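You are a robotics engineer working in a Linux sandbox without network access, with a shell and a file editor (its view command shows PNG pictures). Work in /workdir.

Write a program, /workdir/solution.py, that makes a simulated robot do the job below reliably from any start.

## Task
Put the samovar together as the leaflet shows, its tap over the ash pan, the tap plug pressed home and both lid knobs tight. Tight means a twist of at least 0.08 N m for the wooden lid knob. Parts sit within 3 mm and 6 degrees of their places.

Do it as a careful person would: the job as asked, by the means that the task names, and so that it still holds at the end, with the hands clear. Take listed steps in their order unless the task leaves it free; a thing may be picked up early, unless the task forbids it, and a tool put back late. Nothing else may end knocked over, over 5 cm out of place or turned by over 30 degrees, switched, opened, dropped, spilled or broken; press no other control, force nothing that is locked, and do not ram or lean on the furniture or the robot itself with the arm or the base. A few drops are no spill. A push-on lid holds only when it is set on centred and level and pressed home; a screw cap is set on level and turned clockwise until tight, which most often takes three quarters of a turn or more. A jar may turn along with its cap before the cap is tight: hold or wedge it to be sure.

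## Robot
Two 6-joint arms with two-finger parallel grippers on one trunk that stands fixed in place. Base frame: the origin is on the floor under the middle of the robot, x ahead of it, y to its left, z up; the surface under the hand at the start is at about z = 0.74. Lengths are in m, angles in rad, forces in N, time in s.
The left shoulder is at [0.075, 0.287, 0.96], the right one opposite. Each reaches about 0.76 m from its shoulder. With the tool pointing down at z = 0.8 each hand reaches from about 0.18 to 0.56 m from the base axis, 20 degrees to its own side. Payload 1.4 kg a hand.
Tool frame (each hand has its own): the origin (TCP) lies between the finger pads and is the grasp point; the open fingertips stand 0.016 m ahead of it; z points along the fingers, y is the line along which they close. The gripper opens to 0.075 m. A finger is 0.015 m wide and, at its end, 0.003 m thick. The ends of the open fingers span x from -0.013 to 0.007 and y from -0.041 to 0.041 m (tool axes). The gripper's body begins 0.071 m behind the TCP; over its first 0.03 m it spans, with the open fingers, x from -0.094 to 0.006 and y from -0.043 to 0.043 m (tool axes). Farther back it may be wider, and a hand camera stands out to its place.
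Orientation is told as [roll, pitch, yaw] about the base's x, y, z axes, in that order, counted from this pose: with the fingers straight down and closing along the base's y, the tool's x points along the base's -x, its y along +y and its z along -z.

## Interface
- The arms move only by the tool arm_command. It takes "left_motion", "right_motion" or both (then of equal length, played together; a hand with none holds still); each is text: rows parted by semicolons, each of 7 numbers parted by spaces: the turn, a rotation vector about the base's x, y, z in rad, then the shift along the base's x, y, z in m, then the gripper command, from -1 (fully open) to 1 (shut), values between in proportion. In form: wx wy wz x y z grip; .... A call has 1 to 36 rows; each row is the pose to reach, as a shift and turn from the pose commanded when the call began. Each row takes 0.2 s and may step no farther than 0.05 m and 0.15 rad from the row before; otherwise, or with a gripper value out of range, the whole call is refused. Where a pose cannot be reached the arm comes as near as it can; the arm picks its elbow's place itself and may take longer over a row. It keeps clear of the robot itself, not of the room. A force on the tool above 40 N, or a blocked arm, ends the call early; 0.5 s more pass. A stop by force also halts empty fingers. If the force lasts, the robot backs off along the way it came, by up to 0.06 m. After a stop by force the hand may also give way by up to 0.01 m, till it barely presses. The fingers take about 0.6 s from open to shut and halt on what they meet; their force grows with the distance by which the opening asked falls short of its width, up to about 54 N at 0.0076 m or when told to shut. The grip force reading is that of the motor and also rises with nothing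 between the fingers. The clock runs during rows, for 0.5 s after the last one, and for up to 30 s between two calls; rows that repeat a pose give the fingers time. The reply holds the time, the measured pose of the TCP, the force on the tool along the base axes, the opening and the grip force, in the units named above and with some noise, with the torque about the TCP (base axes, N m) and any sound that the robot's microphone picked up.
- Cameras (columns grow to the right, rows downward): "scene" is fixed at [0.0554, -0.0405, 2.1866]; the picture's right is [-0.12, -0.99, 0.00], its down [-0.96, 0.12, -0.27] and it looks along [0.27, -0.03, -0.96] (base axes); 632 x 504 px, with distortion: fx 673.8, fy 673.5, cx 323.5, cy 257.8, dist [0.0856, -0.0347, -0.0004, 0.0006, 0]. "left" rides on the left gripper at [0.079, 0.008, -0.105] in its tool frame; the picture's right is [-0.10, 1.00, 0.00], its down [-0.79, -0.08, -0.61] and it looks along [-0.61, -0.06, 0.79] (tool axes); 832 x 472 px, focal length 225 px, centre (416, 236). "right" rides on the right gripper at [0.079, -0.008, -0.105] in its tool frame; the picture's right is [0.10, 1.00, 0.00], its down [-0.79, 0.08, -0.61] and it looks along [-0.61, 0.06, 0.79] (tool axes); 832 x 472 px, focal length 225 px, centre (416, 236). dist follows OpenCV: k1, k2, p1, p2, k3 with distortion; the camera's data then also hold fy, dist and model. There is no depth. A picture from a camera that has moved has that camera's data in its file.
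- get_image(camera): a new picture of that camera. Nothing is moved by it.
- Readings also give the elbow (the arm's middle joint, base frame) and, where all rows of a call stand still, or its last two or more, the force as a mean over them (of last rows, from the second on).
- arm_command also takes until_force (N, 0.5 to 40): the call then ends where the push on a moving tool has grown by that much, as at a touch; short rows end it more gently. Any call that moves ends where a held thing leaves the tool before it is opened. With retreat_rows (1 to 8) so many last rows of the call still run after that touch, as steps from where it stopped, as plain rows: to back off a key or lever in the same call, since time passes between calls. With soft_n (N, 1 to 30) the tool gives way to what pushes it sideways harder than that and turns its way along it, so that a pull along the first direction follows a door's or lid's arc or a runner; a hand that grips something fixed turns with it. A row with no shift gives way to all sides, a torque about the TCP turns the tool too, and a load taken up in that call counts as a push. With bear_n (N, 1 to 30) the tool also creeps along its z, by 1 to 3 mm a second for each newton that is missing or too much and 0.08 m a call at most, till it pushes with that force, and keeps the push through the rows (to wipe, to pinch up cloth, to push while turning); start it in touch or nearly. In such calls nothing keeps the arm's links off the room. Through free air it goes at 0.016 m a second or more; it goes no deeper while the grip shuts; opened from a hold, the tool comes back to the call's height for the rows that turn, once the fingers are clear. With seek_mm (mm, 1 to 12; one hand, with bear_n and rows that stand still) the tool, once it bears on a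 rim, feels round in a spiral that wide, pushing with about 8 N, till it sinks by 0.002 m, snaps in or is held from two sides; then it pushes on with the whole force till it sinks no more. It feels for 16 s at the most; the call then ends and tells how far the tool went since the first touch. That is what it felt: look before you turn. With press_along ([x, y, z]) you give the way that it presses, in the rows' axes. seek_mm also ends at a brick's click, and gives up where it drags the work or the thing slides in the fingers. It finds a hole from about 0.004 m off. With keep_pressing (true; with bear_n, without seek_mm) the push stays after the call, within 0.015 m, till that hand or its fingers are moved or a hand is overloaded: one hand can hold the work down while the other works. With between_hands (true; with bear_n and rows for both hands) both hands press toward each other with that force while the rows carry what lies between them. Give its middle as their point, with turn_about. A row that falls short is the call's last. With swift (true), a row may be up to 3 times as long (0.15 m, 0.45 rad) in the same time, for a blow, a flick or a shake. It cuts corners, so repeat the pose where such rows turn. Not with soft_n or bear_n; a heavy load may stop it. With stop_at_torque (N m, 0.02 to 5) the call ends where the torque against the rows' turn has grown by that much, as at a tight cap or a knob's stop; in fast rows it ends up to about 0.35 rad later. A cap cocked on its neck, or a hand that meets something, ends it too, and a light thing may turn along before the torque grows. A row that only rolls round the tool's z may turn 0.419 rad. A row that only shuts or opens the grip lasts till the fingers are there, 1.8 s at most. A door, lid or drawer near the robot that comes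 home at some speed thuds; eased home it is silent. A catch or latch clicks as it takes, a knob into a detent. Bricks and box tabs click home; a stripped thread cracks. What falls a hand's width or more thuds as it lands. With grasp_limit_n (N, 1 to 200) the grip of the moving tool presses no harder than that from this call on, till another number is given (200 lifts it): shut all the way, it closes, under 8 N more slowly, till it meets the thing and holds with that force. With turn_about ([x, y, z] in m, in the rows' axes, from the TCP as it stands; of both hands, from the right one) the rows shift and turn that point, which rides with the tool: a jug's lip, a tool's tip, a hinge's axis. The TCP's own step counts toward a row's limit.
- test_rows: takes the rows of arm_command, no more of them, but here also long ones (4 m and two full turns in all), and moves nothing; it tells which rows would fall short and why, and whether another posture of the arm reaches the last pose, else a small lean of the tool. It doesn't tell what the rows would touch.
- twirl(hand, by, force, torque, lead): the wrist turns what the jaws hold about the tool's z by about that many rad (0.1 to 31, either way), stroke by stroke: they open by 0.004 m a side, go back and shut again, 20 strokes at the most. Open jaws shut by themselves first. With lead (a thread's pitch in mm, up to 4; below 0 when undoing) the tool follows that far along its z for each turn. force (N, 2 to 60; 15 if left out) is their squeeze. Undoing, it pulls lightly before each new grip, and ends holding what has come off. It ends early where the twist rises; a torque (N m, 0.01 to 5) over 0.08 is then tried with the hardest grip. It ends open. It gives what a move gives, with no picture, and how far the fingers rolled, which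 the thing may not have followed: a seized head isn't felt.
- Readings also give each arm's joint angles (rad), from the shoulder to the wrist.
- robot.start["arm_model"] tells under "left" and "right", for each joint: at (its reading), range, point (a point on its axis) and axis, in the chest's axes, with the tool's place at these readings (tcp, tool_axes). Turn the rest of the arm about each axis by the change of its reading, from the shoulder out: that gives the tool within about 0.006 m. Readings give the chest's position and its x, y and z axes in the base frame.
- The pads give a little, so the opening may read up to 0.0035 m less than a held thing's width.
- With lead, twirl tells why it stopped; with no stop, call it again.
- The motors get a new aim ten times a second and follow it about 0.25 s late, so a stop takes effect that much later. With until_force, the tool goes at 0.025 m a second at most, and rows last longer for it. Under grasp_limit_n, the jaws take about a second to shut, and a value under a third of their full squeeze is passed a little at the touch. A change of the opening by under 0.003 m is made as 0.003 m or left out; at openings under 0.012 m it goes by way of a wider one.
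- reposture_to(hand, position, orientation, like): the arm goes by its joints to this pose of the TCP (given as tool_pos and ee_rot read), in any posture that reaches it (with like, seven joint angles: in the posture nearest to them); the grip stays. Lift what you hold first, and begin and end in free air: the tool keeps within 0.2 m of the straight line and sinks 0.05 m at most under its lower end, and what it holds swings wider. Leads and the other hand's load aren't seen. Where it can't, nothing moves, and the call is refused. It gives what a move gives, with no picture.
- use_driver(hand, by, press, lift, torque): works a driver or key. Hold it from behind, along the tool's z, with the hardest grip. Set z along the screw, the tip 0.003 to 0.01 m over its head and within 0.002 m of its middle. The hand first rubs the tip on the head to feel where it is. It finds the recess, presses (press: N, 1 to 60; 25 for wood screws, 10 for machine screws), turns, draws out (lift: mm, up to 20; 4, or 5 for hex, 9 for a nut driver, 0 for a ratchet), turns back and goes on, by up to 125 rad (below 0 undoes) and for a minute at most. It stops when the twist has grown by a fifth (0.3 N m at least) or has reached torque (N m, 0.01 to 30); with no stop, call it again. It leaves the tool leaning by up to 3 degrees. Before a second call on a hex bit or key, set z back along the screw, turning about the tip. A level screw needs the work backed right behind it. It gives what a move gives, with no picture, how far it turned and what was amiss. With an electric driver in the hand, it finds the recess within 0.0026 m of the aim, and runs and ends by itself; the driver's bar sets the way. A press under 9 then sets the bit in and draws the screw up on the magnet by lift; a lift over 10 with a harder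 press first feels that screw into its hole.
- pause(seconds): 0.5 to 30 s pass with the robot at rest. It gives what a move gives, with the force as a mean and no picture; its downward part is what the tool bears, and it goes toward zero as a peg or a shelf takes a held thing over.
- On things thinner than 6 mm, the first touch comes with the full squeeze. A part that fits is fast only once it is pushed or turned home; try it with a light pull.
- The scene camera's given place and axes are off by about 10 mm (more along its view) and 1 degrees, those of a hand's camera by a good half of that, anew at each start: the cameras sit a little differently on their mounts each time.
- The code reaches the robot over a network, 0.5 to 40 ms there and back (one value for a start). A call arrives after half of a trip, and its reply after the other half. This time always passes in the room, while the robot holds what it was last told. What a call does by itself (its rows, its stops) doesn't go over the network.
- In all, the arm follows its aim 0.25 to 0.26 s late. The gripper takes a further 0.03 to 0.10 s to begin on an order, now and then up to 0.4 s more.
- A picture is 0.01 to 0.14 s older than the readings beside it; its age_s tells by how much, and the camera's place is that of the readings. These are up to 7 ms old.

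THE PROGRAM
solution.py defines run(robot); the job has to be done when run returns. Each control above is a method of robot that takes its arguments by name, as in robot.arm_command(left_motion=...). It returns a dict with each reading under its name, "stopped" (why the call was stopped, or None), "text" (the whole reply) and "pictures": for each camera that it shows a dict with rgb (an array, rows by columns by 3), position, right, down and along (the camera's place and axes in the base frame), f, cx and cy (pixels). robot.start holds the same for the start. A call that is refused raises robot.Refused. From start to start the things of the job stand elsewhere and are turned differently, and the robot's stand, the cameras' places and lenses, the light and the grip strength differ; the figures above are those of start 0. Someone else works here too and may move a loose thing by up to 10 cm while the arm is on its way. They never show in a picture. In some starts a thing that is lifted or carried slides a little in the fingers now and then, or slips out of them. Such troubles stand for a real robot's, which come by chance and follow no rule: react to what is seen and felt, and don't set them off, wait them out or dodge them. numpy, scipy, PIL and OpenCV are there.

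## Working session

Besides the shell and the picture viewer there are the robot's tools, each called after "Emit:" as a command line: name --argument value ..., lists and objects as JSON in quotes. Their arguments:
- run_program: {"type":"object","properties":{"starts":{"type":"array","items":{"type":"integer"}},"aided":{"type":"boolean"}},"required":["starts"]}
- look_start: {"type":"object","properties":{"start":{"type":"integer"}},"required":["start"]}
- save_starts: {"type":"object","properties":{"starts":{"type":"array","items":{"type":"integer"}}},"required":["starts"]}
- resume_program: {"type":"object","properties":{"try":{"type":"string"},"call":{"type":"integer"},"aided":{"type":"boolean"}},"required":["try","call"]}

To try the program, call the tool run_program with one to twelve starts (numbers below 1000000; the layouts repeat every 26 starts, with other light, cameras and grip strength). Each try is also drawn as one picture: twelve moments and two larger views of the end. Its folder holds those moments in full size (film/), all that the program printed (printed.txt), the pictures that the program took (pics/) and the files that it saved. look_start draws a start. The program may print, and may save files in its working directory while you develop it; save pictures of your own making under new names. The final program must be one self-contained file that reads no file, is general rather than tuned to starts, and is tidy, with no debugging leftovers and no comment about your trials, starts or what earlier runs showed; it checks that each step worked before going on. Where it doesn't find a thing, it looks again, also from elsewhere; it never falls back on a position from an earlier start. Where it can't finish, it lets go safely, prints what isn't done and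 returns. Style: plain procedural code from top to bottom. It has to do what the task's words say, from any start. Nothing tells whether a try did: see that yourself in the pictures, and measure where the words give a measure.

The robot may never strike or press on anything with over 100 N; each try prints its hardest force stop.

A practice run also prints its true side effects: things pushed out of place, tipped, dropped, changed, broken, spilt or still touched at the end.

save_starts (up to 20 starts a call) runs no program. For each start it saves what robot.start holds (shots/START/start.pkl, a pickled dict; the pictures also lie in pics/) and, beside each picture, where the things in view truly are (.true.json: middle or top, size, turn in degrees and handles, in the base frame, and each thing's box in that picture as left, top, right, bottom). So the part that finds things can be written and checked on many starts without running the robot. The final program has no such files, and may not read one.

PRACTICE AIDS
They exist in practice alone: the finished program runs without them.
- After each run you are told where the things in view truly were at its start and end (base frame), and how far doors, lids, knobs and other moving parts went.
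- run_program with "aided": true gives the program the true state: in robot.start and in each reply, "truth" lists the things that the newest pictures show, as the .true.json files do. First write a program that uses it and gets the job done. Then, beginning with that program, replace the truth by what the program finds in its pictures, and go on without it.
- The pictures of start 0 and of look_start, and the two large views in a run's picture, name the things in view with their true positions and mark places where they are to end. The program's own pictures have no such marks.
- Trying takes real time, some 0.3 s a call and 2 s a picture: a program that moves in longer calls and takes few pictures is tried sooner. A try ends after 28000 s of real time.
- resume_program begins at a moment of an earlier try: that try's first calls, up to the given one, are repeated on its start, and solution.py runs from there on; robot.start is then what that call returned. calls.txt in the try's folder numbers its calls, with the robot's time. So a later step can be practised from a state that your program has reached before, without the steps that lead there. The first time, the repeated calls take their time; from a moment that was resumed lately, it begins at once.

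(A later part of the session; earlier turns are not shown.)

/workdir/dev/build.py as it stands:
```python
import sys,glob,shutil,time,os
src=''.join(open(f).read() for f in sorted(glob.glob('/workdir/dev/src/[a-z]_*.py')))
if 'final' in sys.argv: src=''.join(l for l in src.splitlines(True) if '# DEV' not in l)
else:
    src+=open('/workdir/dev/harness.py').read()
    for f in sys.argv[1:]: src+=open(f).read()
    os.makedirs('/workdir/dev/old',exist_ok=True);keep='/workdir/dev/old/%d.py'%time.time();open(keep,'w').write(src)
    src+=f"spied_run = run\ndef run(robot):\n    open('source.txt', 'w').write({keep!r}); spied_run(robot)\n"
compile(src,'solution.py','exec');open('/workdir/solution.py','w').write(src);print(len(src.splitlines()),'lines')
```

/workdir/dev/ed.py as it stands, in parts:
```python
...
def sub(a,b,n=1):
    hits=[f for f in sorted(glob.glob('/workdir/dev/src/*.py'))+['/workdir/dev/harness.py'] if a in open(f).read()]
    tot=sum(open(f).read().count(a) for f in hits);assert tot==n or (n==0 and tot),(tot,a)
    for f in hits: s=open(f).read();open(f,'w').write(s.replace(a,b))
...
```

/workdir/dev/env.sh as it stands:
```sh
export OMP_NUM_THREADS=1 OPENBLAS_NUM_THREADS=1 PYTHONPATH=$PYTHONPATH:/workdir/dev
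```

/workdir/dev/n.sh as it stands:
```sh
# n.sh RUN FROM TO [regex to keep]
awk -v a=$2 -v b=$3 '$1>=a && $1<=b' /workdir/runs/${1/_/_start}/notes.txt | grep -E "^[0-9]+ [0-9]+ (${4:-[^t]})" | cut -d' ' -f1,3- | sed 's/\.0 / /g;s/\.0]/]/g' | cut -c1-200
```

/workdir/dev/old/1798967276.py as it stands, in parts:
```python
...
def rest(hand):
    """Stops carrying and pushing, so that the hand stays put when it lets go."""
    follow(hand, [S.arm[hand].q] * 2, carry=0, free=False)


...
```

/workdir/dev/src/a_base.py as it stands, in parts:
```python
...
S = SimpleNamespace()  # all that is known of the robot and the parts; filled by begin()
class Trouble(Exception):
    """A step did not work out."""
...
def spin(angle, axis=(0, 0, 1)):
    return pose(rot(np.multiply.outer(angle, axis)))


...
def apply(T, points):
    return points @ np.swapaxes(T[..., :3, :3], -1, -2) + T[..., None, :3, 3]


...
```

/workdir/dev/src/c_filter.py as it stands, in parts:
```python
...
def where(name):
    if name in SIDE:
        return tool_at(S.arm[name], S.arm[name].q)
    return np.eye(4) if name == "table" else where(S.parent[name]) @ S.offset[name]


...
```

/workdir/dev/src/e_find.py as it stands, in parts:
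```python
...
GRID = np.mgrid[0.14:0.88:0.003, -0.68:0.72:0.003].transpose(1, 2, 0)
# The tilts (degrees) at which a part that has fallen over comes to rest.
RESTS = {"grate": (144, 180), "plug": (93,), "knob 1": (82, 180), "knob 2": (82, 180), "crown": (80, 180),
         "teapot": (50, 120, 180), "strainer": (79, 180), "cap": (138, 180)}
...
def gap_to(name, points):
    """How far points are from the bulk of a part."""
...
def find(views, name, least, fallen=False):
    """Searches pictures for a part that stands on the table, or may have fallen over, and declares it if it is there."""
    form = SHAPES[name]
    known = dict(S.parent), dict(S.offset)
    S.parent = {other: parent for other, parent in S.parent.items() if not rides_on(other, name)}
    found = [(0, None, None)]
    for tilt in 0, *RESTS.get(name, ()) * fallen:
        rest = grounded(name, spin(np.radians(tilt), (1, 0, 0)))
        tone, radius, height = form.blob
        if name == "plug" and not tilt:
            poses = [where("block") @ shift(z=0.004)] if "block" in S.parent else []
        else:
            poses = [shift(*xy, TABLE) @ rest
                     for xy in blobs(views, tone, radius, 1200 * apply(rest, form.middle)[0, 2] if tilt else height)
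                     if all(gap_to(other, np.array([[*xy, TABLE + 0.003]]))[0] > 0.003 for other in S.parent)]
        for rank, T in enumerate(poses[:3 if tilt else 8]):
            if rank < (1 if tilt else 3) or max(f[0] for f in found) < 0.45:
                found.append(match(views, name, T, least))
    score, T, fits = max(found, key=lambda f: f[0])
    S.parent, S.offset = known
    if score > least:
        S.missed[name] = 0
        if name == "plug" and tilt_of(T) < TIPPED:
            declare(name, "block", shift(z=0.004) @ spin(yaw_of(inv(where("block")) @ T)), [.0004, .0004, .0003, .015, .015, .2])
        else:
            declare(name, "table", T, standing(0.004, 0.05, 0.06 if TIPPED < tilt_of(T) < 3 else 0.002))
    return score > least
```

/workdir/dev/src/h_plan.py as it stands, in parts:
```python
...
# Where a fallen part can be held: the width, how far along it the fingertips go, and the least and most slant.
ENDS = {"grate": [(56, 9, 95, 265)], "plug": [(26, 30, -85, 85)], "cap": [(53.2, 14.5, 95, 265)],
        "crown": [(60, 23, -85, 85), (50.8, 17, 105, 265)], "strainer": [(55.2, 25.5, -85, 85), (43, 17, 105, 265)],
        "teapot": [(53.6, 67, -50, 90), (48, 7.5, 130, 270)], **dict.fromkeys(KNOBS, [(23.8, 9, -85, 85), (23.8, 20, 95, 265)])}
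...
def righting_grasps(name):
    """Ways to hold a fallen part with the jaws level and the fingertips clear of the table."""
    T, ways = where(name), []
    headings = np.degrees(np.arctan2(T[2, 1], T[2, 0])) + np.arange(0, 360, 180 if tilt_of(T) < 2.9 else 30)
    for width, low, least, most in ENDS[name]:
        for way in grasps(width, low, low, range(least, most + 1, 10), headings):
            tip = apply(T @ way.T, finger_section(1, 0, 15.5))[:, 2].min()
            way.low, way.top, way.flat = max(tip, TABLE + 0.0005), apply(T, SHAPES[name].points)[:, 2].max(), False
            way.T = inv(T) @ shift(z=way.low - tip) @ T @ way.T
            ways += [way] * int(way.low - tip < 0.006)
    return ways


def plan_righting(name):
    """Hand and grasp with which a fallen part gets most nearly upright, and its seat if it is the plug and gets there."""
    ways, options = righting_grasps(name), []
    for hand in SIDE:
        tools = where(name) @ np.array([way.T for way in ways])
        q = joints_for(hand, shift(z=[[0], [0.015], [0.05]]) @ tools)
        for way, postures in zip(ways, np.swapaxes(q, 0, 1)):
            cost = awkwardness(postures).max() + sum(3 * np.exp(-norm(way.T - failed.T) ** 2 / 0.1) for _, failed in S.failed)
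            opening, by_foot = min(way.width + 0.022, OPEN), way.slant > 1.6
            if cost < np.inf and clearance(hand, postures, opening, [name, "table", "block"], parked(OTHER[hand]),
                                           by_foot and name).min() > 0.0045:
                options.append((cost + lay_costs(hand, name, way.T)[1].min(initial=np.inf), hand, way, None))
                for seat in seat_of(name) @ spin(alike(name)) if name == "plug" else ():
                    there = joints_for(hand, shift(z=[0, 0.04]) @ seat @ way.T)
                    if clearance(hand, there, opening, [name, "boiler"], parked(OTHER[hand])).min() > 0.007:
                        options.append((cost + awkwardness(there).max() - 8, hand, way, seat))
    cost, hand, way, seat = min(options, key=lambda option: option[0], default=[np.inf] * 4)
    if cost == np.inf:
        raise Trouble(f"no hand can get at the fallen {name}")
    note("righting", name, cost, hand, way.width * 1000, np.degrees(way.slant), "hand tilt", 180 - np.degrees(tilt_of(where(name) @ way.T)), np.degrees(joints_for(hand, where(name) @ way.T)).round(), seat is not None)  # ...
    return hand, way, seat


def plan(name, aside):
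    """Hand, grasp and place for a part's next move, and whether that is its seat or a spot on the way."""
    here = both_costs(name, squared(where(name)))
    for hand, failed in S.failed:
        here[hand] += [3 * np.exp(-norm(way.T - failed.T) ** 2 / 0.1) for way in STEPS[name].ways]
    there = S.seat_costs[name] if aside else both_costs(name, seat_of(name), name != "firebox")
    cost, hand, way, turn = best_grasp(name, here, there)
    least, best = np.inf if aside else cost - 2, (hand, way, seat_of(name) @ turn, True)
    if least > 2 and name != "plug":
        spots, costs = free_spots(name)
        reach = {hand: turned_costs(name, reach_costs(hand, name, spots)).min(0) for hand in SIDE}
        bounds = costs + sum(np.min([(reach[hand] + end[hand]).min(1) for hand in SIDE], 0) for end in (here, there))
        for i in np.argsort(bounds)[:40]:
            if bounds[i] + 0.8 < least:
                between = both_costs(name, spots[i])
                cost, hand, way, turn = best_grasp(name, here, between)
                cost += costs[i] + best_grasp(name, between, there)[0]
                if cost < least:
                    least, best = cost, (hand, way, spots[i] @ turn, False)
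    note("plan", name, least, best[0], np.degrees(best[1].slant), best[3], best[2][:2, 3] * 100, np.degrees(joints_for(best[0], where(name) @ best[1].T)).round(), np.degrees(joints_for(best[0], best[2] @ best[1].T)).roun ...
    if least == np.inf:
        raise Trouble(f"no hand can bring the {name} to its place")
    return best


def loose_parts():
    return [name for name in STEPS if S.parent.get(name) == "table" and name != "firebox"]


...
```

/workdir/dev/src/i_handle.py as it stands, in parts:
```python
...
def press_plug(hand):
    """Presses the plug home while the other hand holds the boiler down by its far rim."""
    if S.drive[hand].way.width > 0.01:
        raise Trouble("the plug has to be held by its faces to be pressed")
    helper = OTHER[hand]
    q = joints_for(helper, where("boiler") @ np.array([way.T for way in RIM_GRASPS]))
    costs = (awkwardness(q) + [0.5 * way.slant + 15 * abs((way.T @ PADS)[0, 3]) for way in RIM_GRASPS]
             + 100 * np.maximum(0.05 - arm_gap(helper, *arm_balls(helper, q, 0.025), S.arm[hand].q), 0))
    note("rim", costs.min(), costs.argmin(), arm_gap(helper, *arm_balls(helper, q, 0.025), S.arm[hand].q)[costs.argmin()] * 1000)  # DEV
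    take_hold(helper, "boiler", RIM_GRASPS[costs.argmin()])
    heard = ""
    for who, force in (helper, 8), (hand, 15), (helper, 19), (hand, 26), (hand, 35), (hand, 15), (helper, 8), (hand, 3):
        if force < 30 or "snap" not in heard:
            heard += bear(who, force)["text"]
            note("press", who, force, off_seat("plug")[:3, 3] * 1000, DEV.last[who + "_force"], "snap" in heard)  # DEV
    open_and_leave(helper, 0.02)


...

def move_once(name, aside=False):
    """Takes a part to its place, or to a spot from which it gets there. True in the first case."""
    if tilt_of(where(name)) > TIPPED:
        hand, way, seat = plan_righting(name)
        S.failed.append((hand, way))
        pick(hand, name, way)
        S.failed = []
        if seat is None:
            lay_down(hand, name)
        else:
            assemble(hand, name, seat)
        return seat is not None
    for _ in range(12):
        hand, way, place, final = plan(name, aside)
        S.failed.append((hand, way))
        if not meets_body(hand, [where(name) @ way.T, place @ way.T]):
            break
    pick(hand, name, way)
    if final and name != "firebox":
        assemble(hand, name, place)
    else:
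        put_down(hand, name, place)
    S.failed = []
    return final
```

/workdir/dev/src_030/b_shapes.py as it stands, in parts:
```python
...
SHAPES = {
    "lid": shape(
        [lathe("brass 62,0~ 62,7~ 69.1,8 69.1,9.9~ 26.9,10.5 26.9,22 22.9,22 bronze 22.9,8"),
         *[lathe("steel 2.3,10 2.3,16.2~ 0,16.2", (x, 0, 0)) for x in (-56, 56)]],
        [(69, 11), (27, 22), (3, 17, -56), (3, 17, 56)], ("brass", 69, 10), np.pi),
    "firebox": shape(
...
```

View /tmp/a.png

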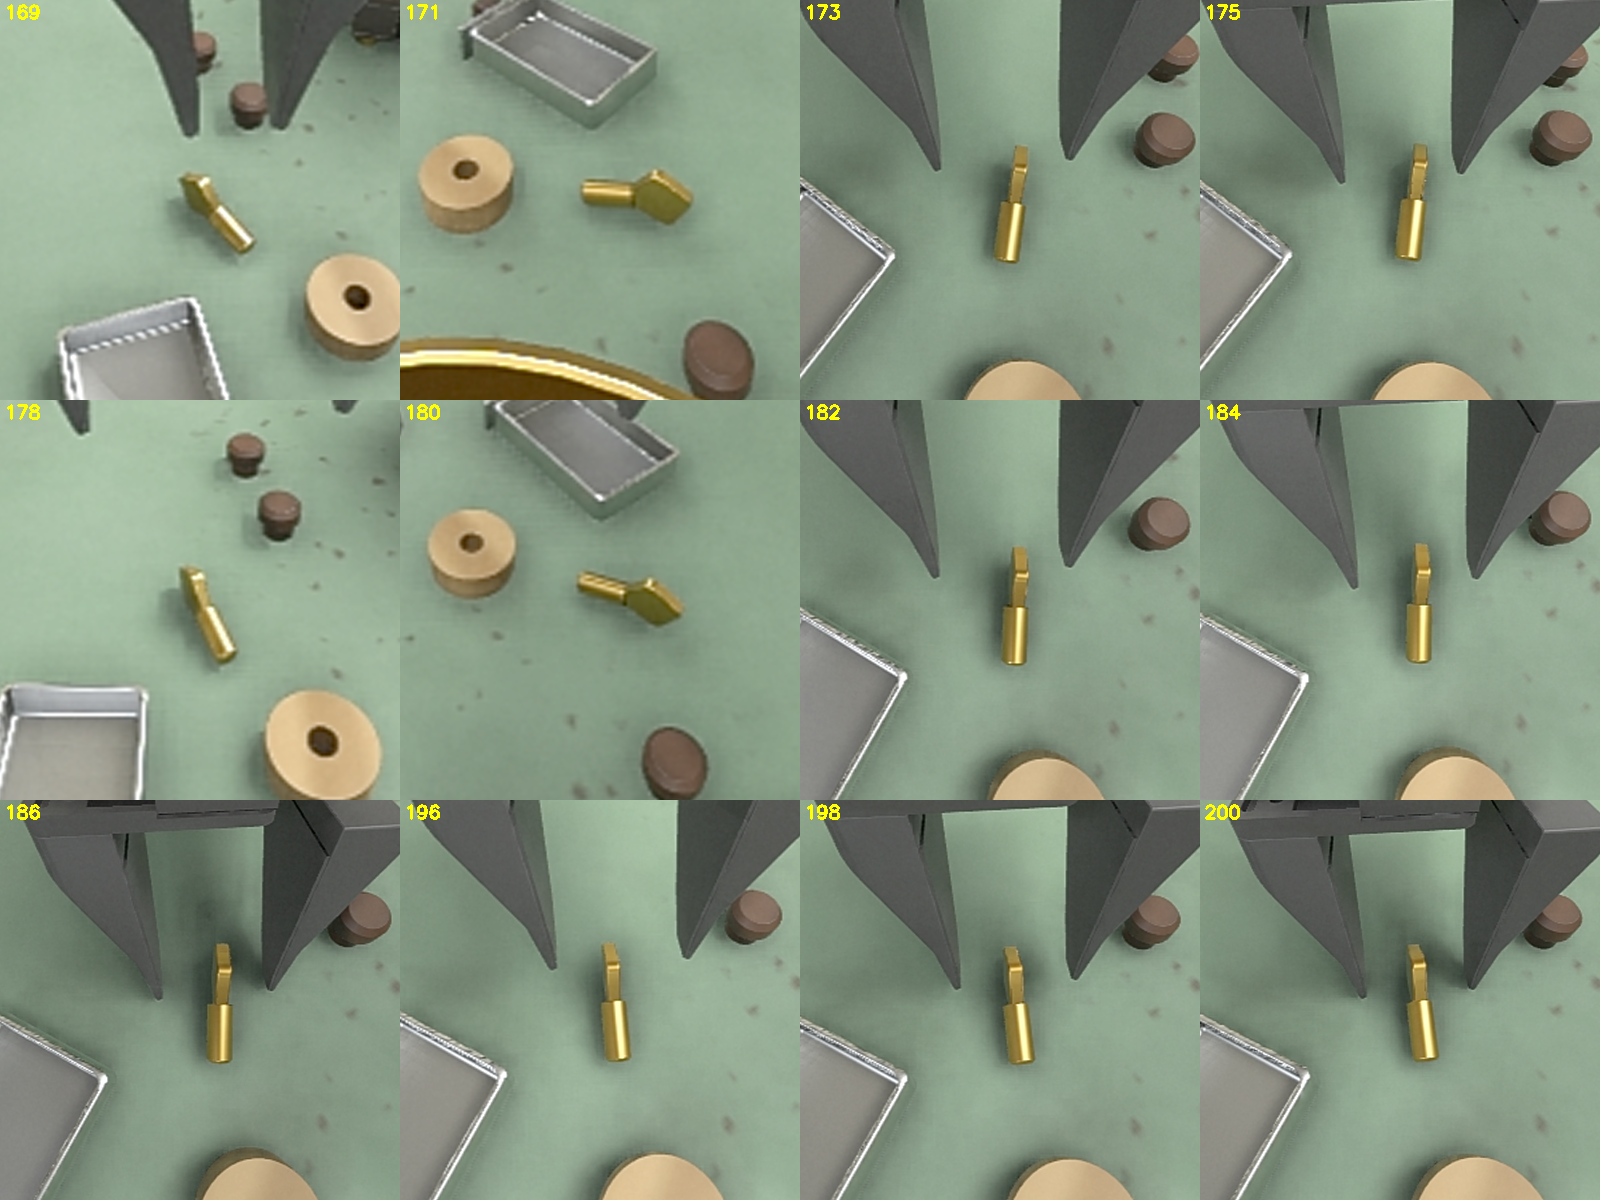

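```bash
cd /workdir/dev; for r in 0 1 2 3 4 5 6 8 9 13 17; do echo "== $r"; ./n.sh 031_$r 0 9999 'DROP|FOUND|righting|TROUBLE|REPLY' | grep -v "test drop" | cut -c1-150; done
```

```text
== 0
39 DROP crown 87.78 [42.8 33.3 87.1]
40 REPLY arm_command None ["right joints allow a turn about the tool's z of: [1.92, -1.92]", 'heard: thud']
79 FOUND crown tilt 80 [426.4 392.1 768.6] true 80 [0.43, 0.399, 0.77]
79 righting crown 0.49 left 60.00 55.00 hand tilt 25.00 [29 55 -11 61 19 -62] False
112 DROP cap 75.36 [40.2 -33.1 79.9]
123 FOUND teapot tilt 0 [472 -552.9 778.5] true 0 [0.477, -0.552, 0.778]
127 FOUND cap tilt 0 [425.8 -376.2 754.5] true 0 [0.432, -0.375, 0.754]
162 DROP knob 2 76.40 [45.3 29.7 83.9]
173 FOUND knob 2 tilt 180 [490.8 314.4 751] true 180 [0.495, 0.313, 0.751]
173 righting knob 2 6.78 left 23.80 225.00 hand tilt 45.00 [1 36 37 -25 -2 -0] False
197 FOUND knob 2 tilt 82 [390.8 466.1 751.5] true 90 [0.397, 0.462, 0.752]
197 righting knob 2 0.68 left 23.80 45.00 hand tilt 37.00 [4 60 -8 59 -36 58] False
209 TROUBLE the fingers missed the knob 2
213 righting knob 2 1.84 left 23.80 65.00 hand tilt 25.33 [7 53 -1 52 -26 63] False
== 1
39 DROP teapot 87.18 [47.3 -37.4 84.1]
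51 FOUND teapot tilt 50 [464.5 -439.3 783.1] true 50 [0.468, -0.432, 0.784]
51 righting teapot 0.50 right 53.60 40.00 hand tilt 10.00 [-31 46 -9 56 -9 81] False
84 DROP knob 1 82.73 [44.1 32.2 84.2]
95 FOUND knob 1 tilt 180 [418.8 278.8 751] true 0 [0.304, 0.361, 0.785]
95 righting knob 1 7.36 left 23.80 225.00 hand tilt 45.00 [-4 27 58 -38 -3 -3] False
97 TROUBLE the knob 1 is not where it was
102 FOUND knob 1 tilt 180 [359.8 224.4 751] true 0 [0.304, 0.361, 0.785]
102 righting knob 1 7.01 right 23.80 225.00 hand tilt 45.00 [60 61 -17 2 -0 0] False
130 FOUND knob 1 tilt 82 [308.8 -224.7 751.5] true 90 [0.31, -0.219, 0.752]
130 righting knob 1 0.52 left 23.80 -35.00 hand tilt 47.00 [-67 54 -2 -7 -13 -14] False
== 2
41 DROP teapot 87.57 [48.1 -35.4 84.1]
52 FOUND teapot tilt 0 [558.4 -373.5 778.5] true 0 [0.57, -0.378, 0.778]
76 TROUBLE the knob 1 is not where it was
81 FOUND knob 1 tilt 0 [349.9 430.1 751] true 0 [0.371, 0.42, 0.751]
92 DROP knob 1 82.29 [44.8 36.2 84.9]
93 REPLY arm_command None ["left joints allow a turn about the tool's z of: [1.396, -2.618]", 'heard: thud']
103 FOUND knob 1 tilt 82 [372.2 402.3 751.5] true 90 [0.392, 0.392, 0.752]
103 righting knob 1 0.45 left 23.80 -35.00 hand tilt 47.00 [11 22 68 -50 -12 -7] False
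== 3
42 DROP teapot 84.53 [44.1 -46.3 82.2]
53 FOUND teapot tilt 50 [407.4 -519.8 783.1] true 50 [0.418, -0.516, 0.784]
53 righting teapot 0.48 right 53.60 50.00 hand tilt 0.00 [-44 36 4 47 -3 89] False
85 DROP knob 1 83.81 [41.2 36.5 84.2]
86 REPLY arm_command None ["left joints allow a turn about the tool's z of: [4.189, -0.175]", 'heard: thud']
97 FOUND knob 1 tilt 180 [382.8 391.7 751] true 180 [0.388, 0.392, 0.751]
97 righting knob 1 7.34 left 23.80 225.00 hand tilt 45.00 [20 25 61 -37 13 13] False
121 FOUND knob 1 tilt 82 [306.7 468.4 751.5] true 75 [0.31, 0.465, 0.752]
121 righting knob 1 0.88 left 23.80 45.00 hand tilt 37.00 [4 34 52 -0 -38 98] False
== 4
44 DROP crown 78.90 [50.3 29 84.5]
82 FOUND crown tilt 80 [673.2 -468 768.6] true 0 [0.375, 0.01, 0.794]
82 TROUBLE no hand can get at the fallen crown
83 TROUBLE no hand can get at the fallen crown
84 TROUBLE no hand can get at the fallen crown
84 TROUBLE no hand can get at the fallen crown
84 TROUBLE no hand can get at the fallen crown
84 TROUBLE no hand can get at the fallen crown
96 DROP cap 87.12 [40.1 -41.2 83.2]
107 FOUND cap tilt 180 [388.6 -370.1 754.5] true 0 [0.331, -0.449, 0.754]
107 righting cap 6.95 right 53.20 225.00 hand tilt 45.00 [-14 21 61 -38 -10 -13] False
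124 REPLY arm_command stopped in row 8 (right hand): the force on the tool passed its limit at 40 N (the readings are from after the stop); the comman
124 TROUBLE the right arm stopped in row 8 (right hand): the force on the tool passed its limit at 40 N (the readings are from after the stop)
137 FOUND cap tilt 0 [318.8 -331.7 754.5] true 0 [0.331, -0.449, 0.754]
171 DROP knob 2 81.60 [43.9 32.5 85.7]
172 REPLY arm_command None ["left joints allow a turn about the tool's z of: [3.84, -0.349]", 'heard: thud', 'stops so far: 1, the hardest at 40 N']
182 FOUND knob 2 tilt 82 [480.3 300.4 751.5] true 0 [0.283, 0.008, 0.751]
182 righting knob 2 3.95 left 23.80 -85.00 hand tilt 3.00 [8 48 -1 44 4 -91] False
207 FOUND knob 2 tilt 180 [396.3 424.8 751] true 0 [0.283, 0.008, 0.751]
207 righting knob 2 7.84 left 23.80 135.00 hand tilt 45.00 [45 55 11 40 43 -66] False
217 TROUBLE the fingers missed the knob 2
221 righting knob 2 7.85 left 23.80 225.00 hand tilt 45.00 [35 35 30 16 44 79] False
248 FOUND knob 2 tilt 82 [313.3 458.3 751.5] true 0 [0.283, 0.008, 0.751]
248 righting knob 2 0.54 left 23.80 45.00 hand tilt 37.00 [51 59 -3 65 24 -33] False
258 TROUBLE the fingers missed the knob 2
262 righting knob 2 1.70 left 23.80 65.00 hand tilt 25.29 [48 49 8 53 18 -39] False
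264 TROUBLE the knob 2 is not where it was
269 FOUND knob 2 tilt 82 [318.5 418.3 751.5] true 0 [0.283, 0.008, 0.751]
269 righting knob 2 3.66 left 23.80 75.00 hand tilt 7.00 [19 39 18 41 -3 29] False
293 FOUND knob 2 tilt 0 [504.5 462.1 751] true 0 [0.283, 0.008, 0.751]
== 5
38 DROP strainer 67.03 [41.4 -34.9 77.9]
50 FOUND strainer tilt 0 [429.7 -337.6 756.5] true 0 [0.444, -0.332, 0.756]
81 DROP grate 106.49 [47.6 36.6 87]
82 REPLY arm_command None ["left joints allow a turn about the tool's z of: [0.175, -4.189]", 'heard: thud']
92 FOUND grate tilt 0 [498.5 432.1 750.5] true 0 [0.509, 0.434, 0.75]
123 DROP teapot 104.34 [51.5 -31.1 86.1]
134 FOUND teapot tilt 0 [610.3 -368.3 778.5] true 0 [0.623, -0.362, 0.778]
== 6
38 DROP crown 80.42 [45.4 35.1 84.3]
49 FOUND crown tilt 0 [481.1 326.6 759] true 0 [0.485, 0.319, 0.759]
81 DROP cap 88.33 [45.1 -24.6 83.9]
95 FOUND cap tilt 138 [425.1 -209.9 754.4] true 138 [0.427, -0.213, 0.754]
95 righting cap 4.62 right 53.20 265.00 hand tilt 43.00 [26 34 28 15 40 67] False
120 FOUND cap tilt 0 [396.2 -190.9 754.5] true 0 [0.398, -0.195, 0.754]
132 DROP knob 2 80.79 [44.2 36 85]
133 REPLY arm_command None ["left joints allow a turn about the tool's z of: [2.967, -1.222]", 'heard: thud']
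143 FOUND knob 2 tilt 82 [432.9 347.1 751.5] true 90 [0.434, 0.341, 0.752]
143 righting knob 2 0.64 left 23.80 -35.00 hand tilt 47.00 [-2 29 52 -30 -24 -28] False
== 8
39 DROP strainer 86.38 [42.5 -8.5 82.6]
55 FOUND strainer tilt 0 [414.4 -79.5 756.5] true 0 [0.43, -0.078, 0.756]
79 TROUBLE the grate is not where it was
84 FOUND grate tilt 0 [588.3 402.7 750.5] true 0 [0.604, 0.4, 0.75]
97 DROP grate 100.63 [48.6 39.9 84]
109 FOUND grate tilt 0 [529.9 342.8 750.5] true 0 [0.544, 0.341, 0.75]
109 TROUBLE no hand can bring the grate to its place
110 TROUBLE no hand can bring the grate to its place
110 TROUBLE no hand can bring the grate to its place
110 TROUBLE no hand can bring the grate to its place
110 TROUBLE no hand can bring the grate to its place
110 TROUBLE no hand can bring the grate to its place
122 DROP teapot 93.54 [47.9 -31.2 84.5]
123 REPLY arm_command None ["right hand out of reach, approached as far as the arm can: row 1 (row 1: the arm can't take that pose from this posture; 
123 TROUBLE the right arm fell short
138 FOUND teapot tilt 50 [534.9 -298.4 783.1] true 50 [0.546, -0.296, 0.783]
139 righting teapot 0.78 right 53.60 70.00 hand tilt 20.00 [-0 56 -31 59 20 72] False
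== 9
38 REPLY arm_command stopped in row 9 (right hand): the held thing left the tool; the commanded pose is now the measured one ["right joints allow a tu
38 TROUBLE the right arm stopped in row 9 (right hand): the held thing left the tool
76 FOUND crown tilt 80 [497 -169.9 768.6] true 138 [0.511, -0.164, 0.774]
76 TROUBLE no hand can get at the fallen crown
77 TROUBLE no hand can get at the fallen crown
78 TROUBLE no hand can get at the fallen crown
78 TROUBLE no hand can get at the fallen crown
78 TROUBLE no hand can get at the fallen crown
78 TROUBLE no hand can get at the fallen crown
89 REPLY arm_command stopped in row 23 (right hand): the held thing left the tool; the commanded pose is now the measured one ["right joints allow a t
89 TROUBLE the right arm stopped in row 23 (right hand): the held thing left the tool
97 FOUND cap tilt 138 [414.1 -241.8 754.4] true 138 [0.435, -0.228, 0.754]
97 righting cap 6.74 right 53.20 125.00 hand tilt 13.00 [4 56 -15 60 -7 30] False
122 FOUND cap tilt 0 [375 -227.8 754.5] true 0 [0.396, -0.214, 0.754]
156 FOUND crown tilt 80 [495.8 -171.2 768.6] true 138 [0.511, -0.164, 0.774]
171 DROP knob 2 80.39 [44.2 31.9 83.5]
182 FOUND knob 2 tilt 82 [438.7 244.5 751.5] true 75 [0.451, 0.256, 0.752]
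182 righting knob 2 0.64 left 23.80 45.00 hand tilt 37.00 [15 54 3 42 35 -63] False
== 13
146 DROP plug 33.95 [44.7 31.7 75.2]
157 FOUND plug tilt 93 [417.5 331.2 745.2] true 95 [0.432, 0.33, 0.745]
157 righting plug -6.92 left 26.00 -45.00 hand tilt 48.00 [21 31 44 -10 41 56] True
186 TROUBLE the plug has to be held by its faces to be pressed
217 REPLY arm_command None ["left joints allow a turn about the tool's z of: [2.269, -1.92]", 'heard: snap']
== 17
37 DROP strainer 92.86 [42.1 43.1 85.8]
48 FOUND strainer tilt 79 [789.3 179.2 764.2] true 80 [0.476, 0.393, 0.769]
48 TROUBLE no hand can get at the fallen strainer
49 TROUBLE no hand can get at the fallen strainer
49 TROUBLE no hand can get at the fallen strainer
49 TROUBLE no hand can get at the fallen strainer
49 TROUBLE no hand can get at the fallen strainer
49 TROUBLE no hand can get at the fallen strainer
62 DROP grate 103.72 [41 44.4 80.5]
73 FOUND grate tilt 144 [360 448.9 752] true 146 [0.364, 0.45, 0.752]
73 righting grate 6.89 left 56.00 125.00 hand tilt 19.00 [21 55 -10 64 -6 21] False
100 FOUND grate tilt 0 [431.3 -155.1 750.5] true 0 [0.44, -0.149, 0.75]
111 DROP teapot 94.93 [44 -50.3 84.3]
150 FOUND teapot tilt 0 [440.1 -502.4 778.5] true 27 [0.538, -0.538, 0.753]
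150 TROUBLE the teapot was not found
183 FOUND teapot tilt 0 [440.1 -502.4 778.5] true 27 [0.538, -0.538, 0.753]
183 TROUBLE the teapot was not found
216 FOUND teapot tilt 0 [440.1 -502.4 778.5] true 27 [0.538, -0.538, 0.753]
216 TROUBLE the teapot was not found
249 FOUND teapot tilt 0 [440.1 -502.4 778.5] true 27 [0.538, -0.538, 0.753]
249 TROUBLE the teapot was not found
282 FOUND teapot tilt 0 [440.1 -502.4 778.5] true 27 [0.538, -0.538, 0.753]
282 TROUBLE the teapot was not found
315 FOUND teapot tilt 0 [440.1 -502.4 778.5] true 27 [0.538, -0.538, 0.753]
315 TROUBLE the teapot was not found
```

```bash
cd /workdir/dev; . env.sh; cat ed.py; cat > e1.py <<'E'
from ed import *
sub('''# The tilts (degrees) at which a part that has fallen over comes to rest.
RESTS = {"grate": (144, 180), "plug": (93,),''','''# The tilts (degrees) at which a part that has fallen over comes to rest: about its x or, below zero, about its y.
RESTS = {"grate": (144, 180), "plug": (94, -78),''')
sub('''spin(np.radians(tilt), (1, 0, 0)))
        tone''','''spin(np.radians(tilt), (tilt >= 0, tilt < 0, 0)))
        tone''')
sub('''"plug": [(26, 30, -85, 85)], "cap"''','''"plug": [(26, 30, -85, 85), (5.5, 32, -85, 85)], "cap"''')
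sub('''    for width, low, least, most in ENDS[name]:
''','''    for width, low, least, most in [ENDS[name][int(abs(T[2, 0]) > 0.7)]] if name == "plug" else ENDS[name]:
''')
sub('''    if S.drive[hand].way.width > 0.01:
        raise Trouble("the plug has to be held by its faces to be pressed")''','''    if S.drive[hand].way.width > 0.01 or abs(S.drive[hand].way.slant) > 0.6:
        raise Trouble("the plug has to be held by its faces, from above, to be pressed")''')
sub('''    if cost == np.inf:
        raise Trouble(f"no hand can get at the fallen {name}")''','''    if cost == np.inf:
        make_room(name)''')
sub('''    if least == np.inf:
        raise Trouble(f"no hand can bring the {name} to its place")''','''    if least == np.inf:
        make_room(name)''')
sub('''def move_once(name, aside=False):''','''def make_room(name):
    """Gives up a try at a part that no hand can move, after clearing away the loose part that hems it in most."""
    points = apply(where(name), SHAPES[name].points)
    gaps = {other: gap_to(other, points).min() - SHAPES[other].height for other in loose_parts() if other not in (name, "plug")}
    if name == S.focus and S.attempt % 2 and min(gaps.values(), default=1) < 0.04:
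        move_once(min(gaps, key=gaps.get), aside=True)
    S.missed[name] = 2
    raise Trouble(f"no hand could get at the {name} and bring it to its place")


def move_once(name, aside=False):''')
E
python e1.py; sed -n 1,152p src/a_base.py | grep -n "def spin" -A6; python mock.py 3 | tail -3; python build.py
```

```text
import glob
def sub(a,b,n=1):
    hits=[f for f in sorted(glob.glob('/workdir/dev/src/*.py'))+['/workdir/dev/harness.py'] if a in open(f).read()]
    tot=sum(open(f).read().count(a) for f in hits);assert tot==n or (n==0 and tot),(tot,a)
    for f in hits: s=open(f).read();open(f,'w').write(s.replace(a,b))
def redef(name,text):
    import re
    for f in sorted(glob.glob('/workdir/dev/src/*.py')):
        s=open(f).read();m=re.search(r'^def %s\(.*?(?=^\S|\Z)'%name,s,re.S|re.M)
        if m: open(f,'w').write(s[:m.start()]+(text.strip('\n')+'\n\n\n' if text.strip() else '')+s[m.end():]);return
    raise KeyError(name)
57:def spin(angle, axis=(0, 0, 1)):
58-    return pose(rot(np.multiply.outer(angle, axis)))
59-
60-
61-def twist(x):
62-    return pose(rot(x[3:]), x[:3])
63-
3 [30 14] 180 12 851
2255 lines
```

```bash
cd /workdir/dev; . env.sh; cat > e1.py <<'E'
from ed import *
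sub("- SHAPES[other].height for other in loose","- SHAPES[other].height / 2 for other in loose")
sub("default=1) < 0.04:","default=1) < 0.06:")
E
python e1.py; python build.py
```

```text
2255 lines
```

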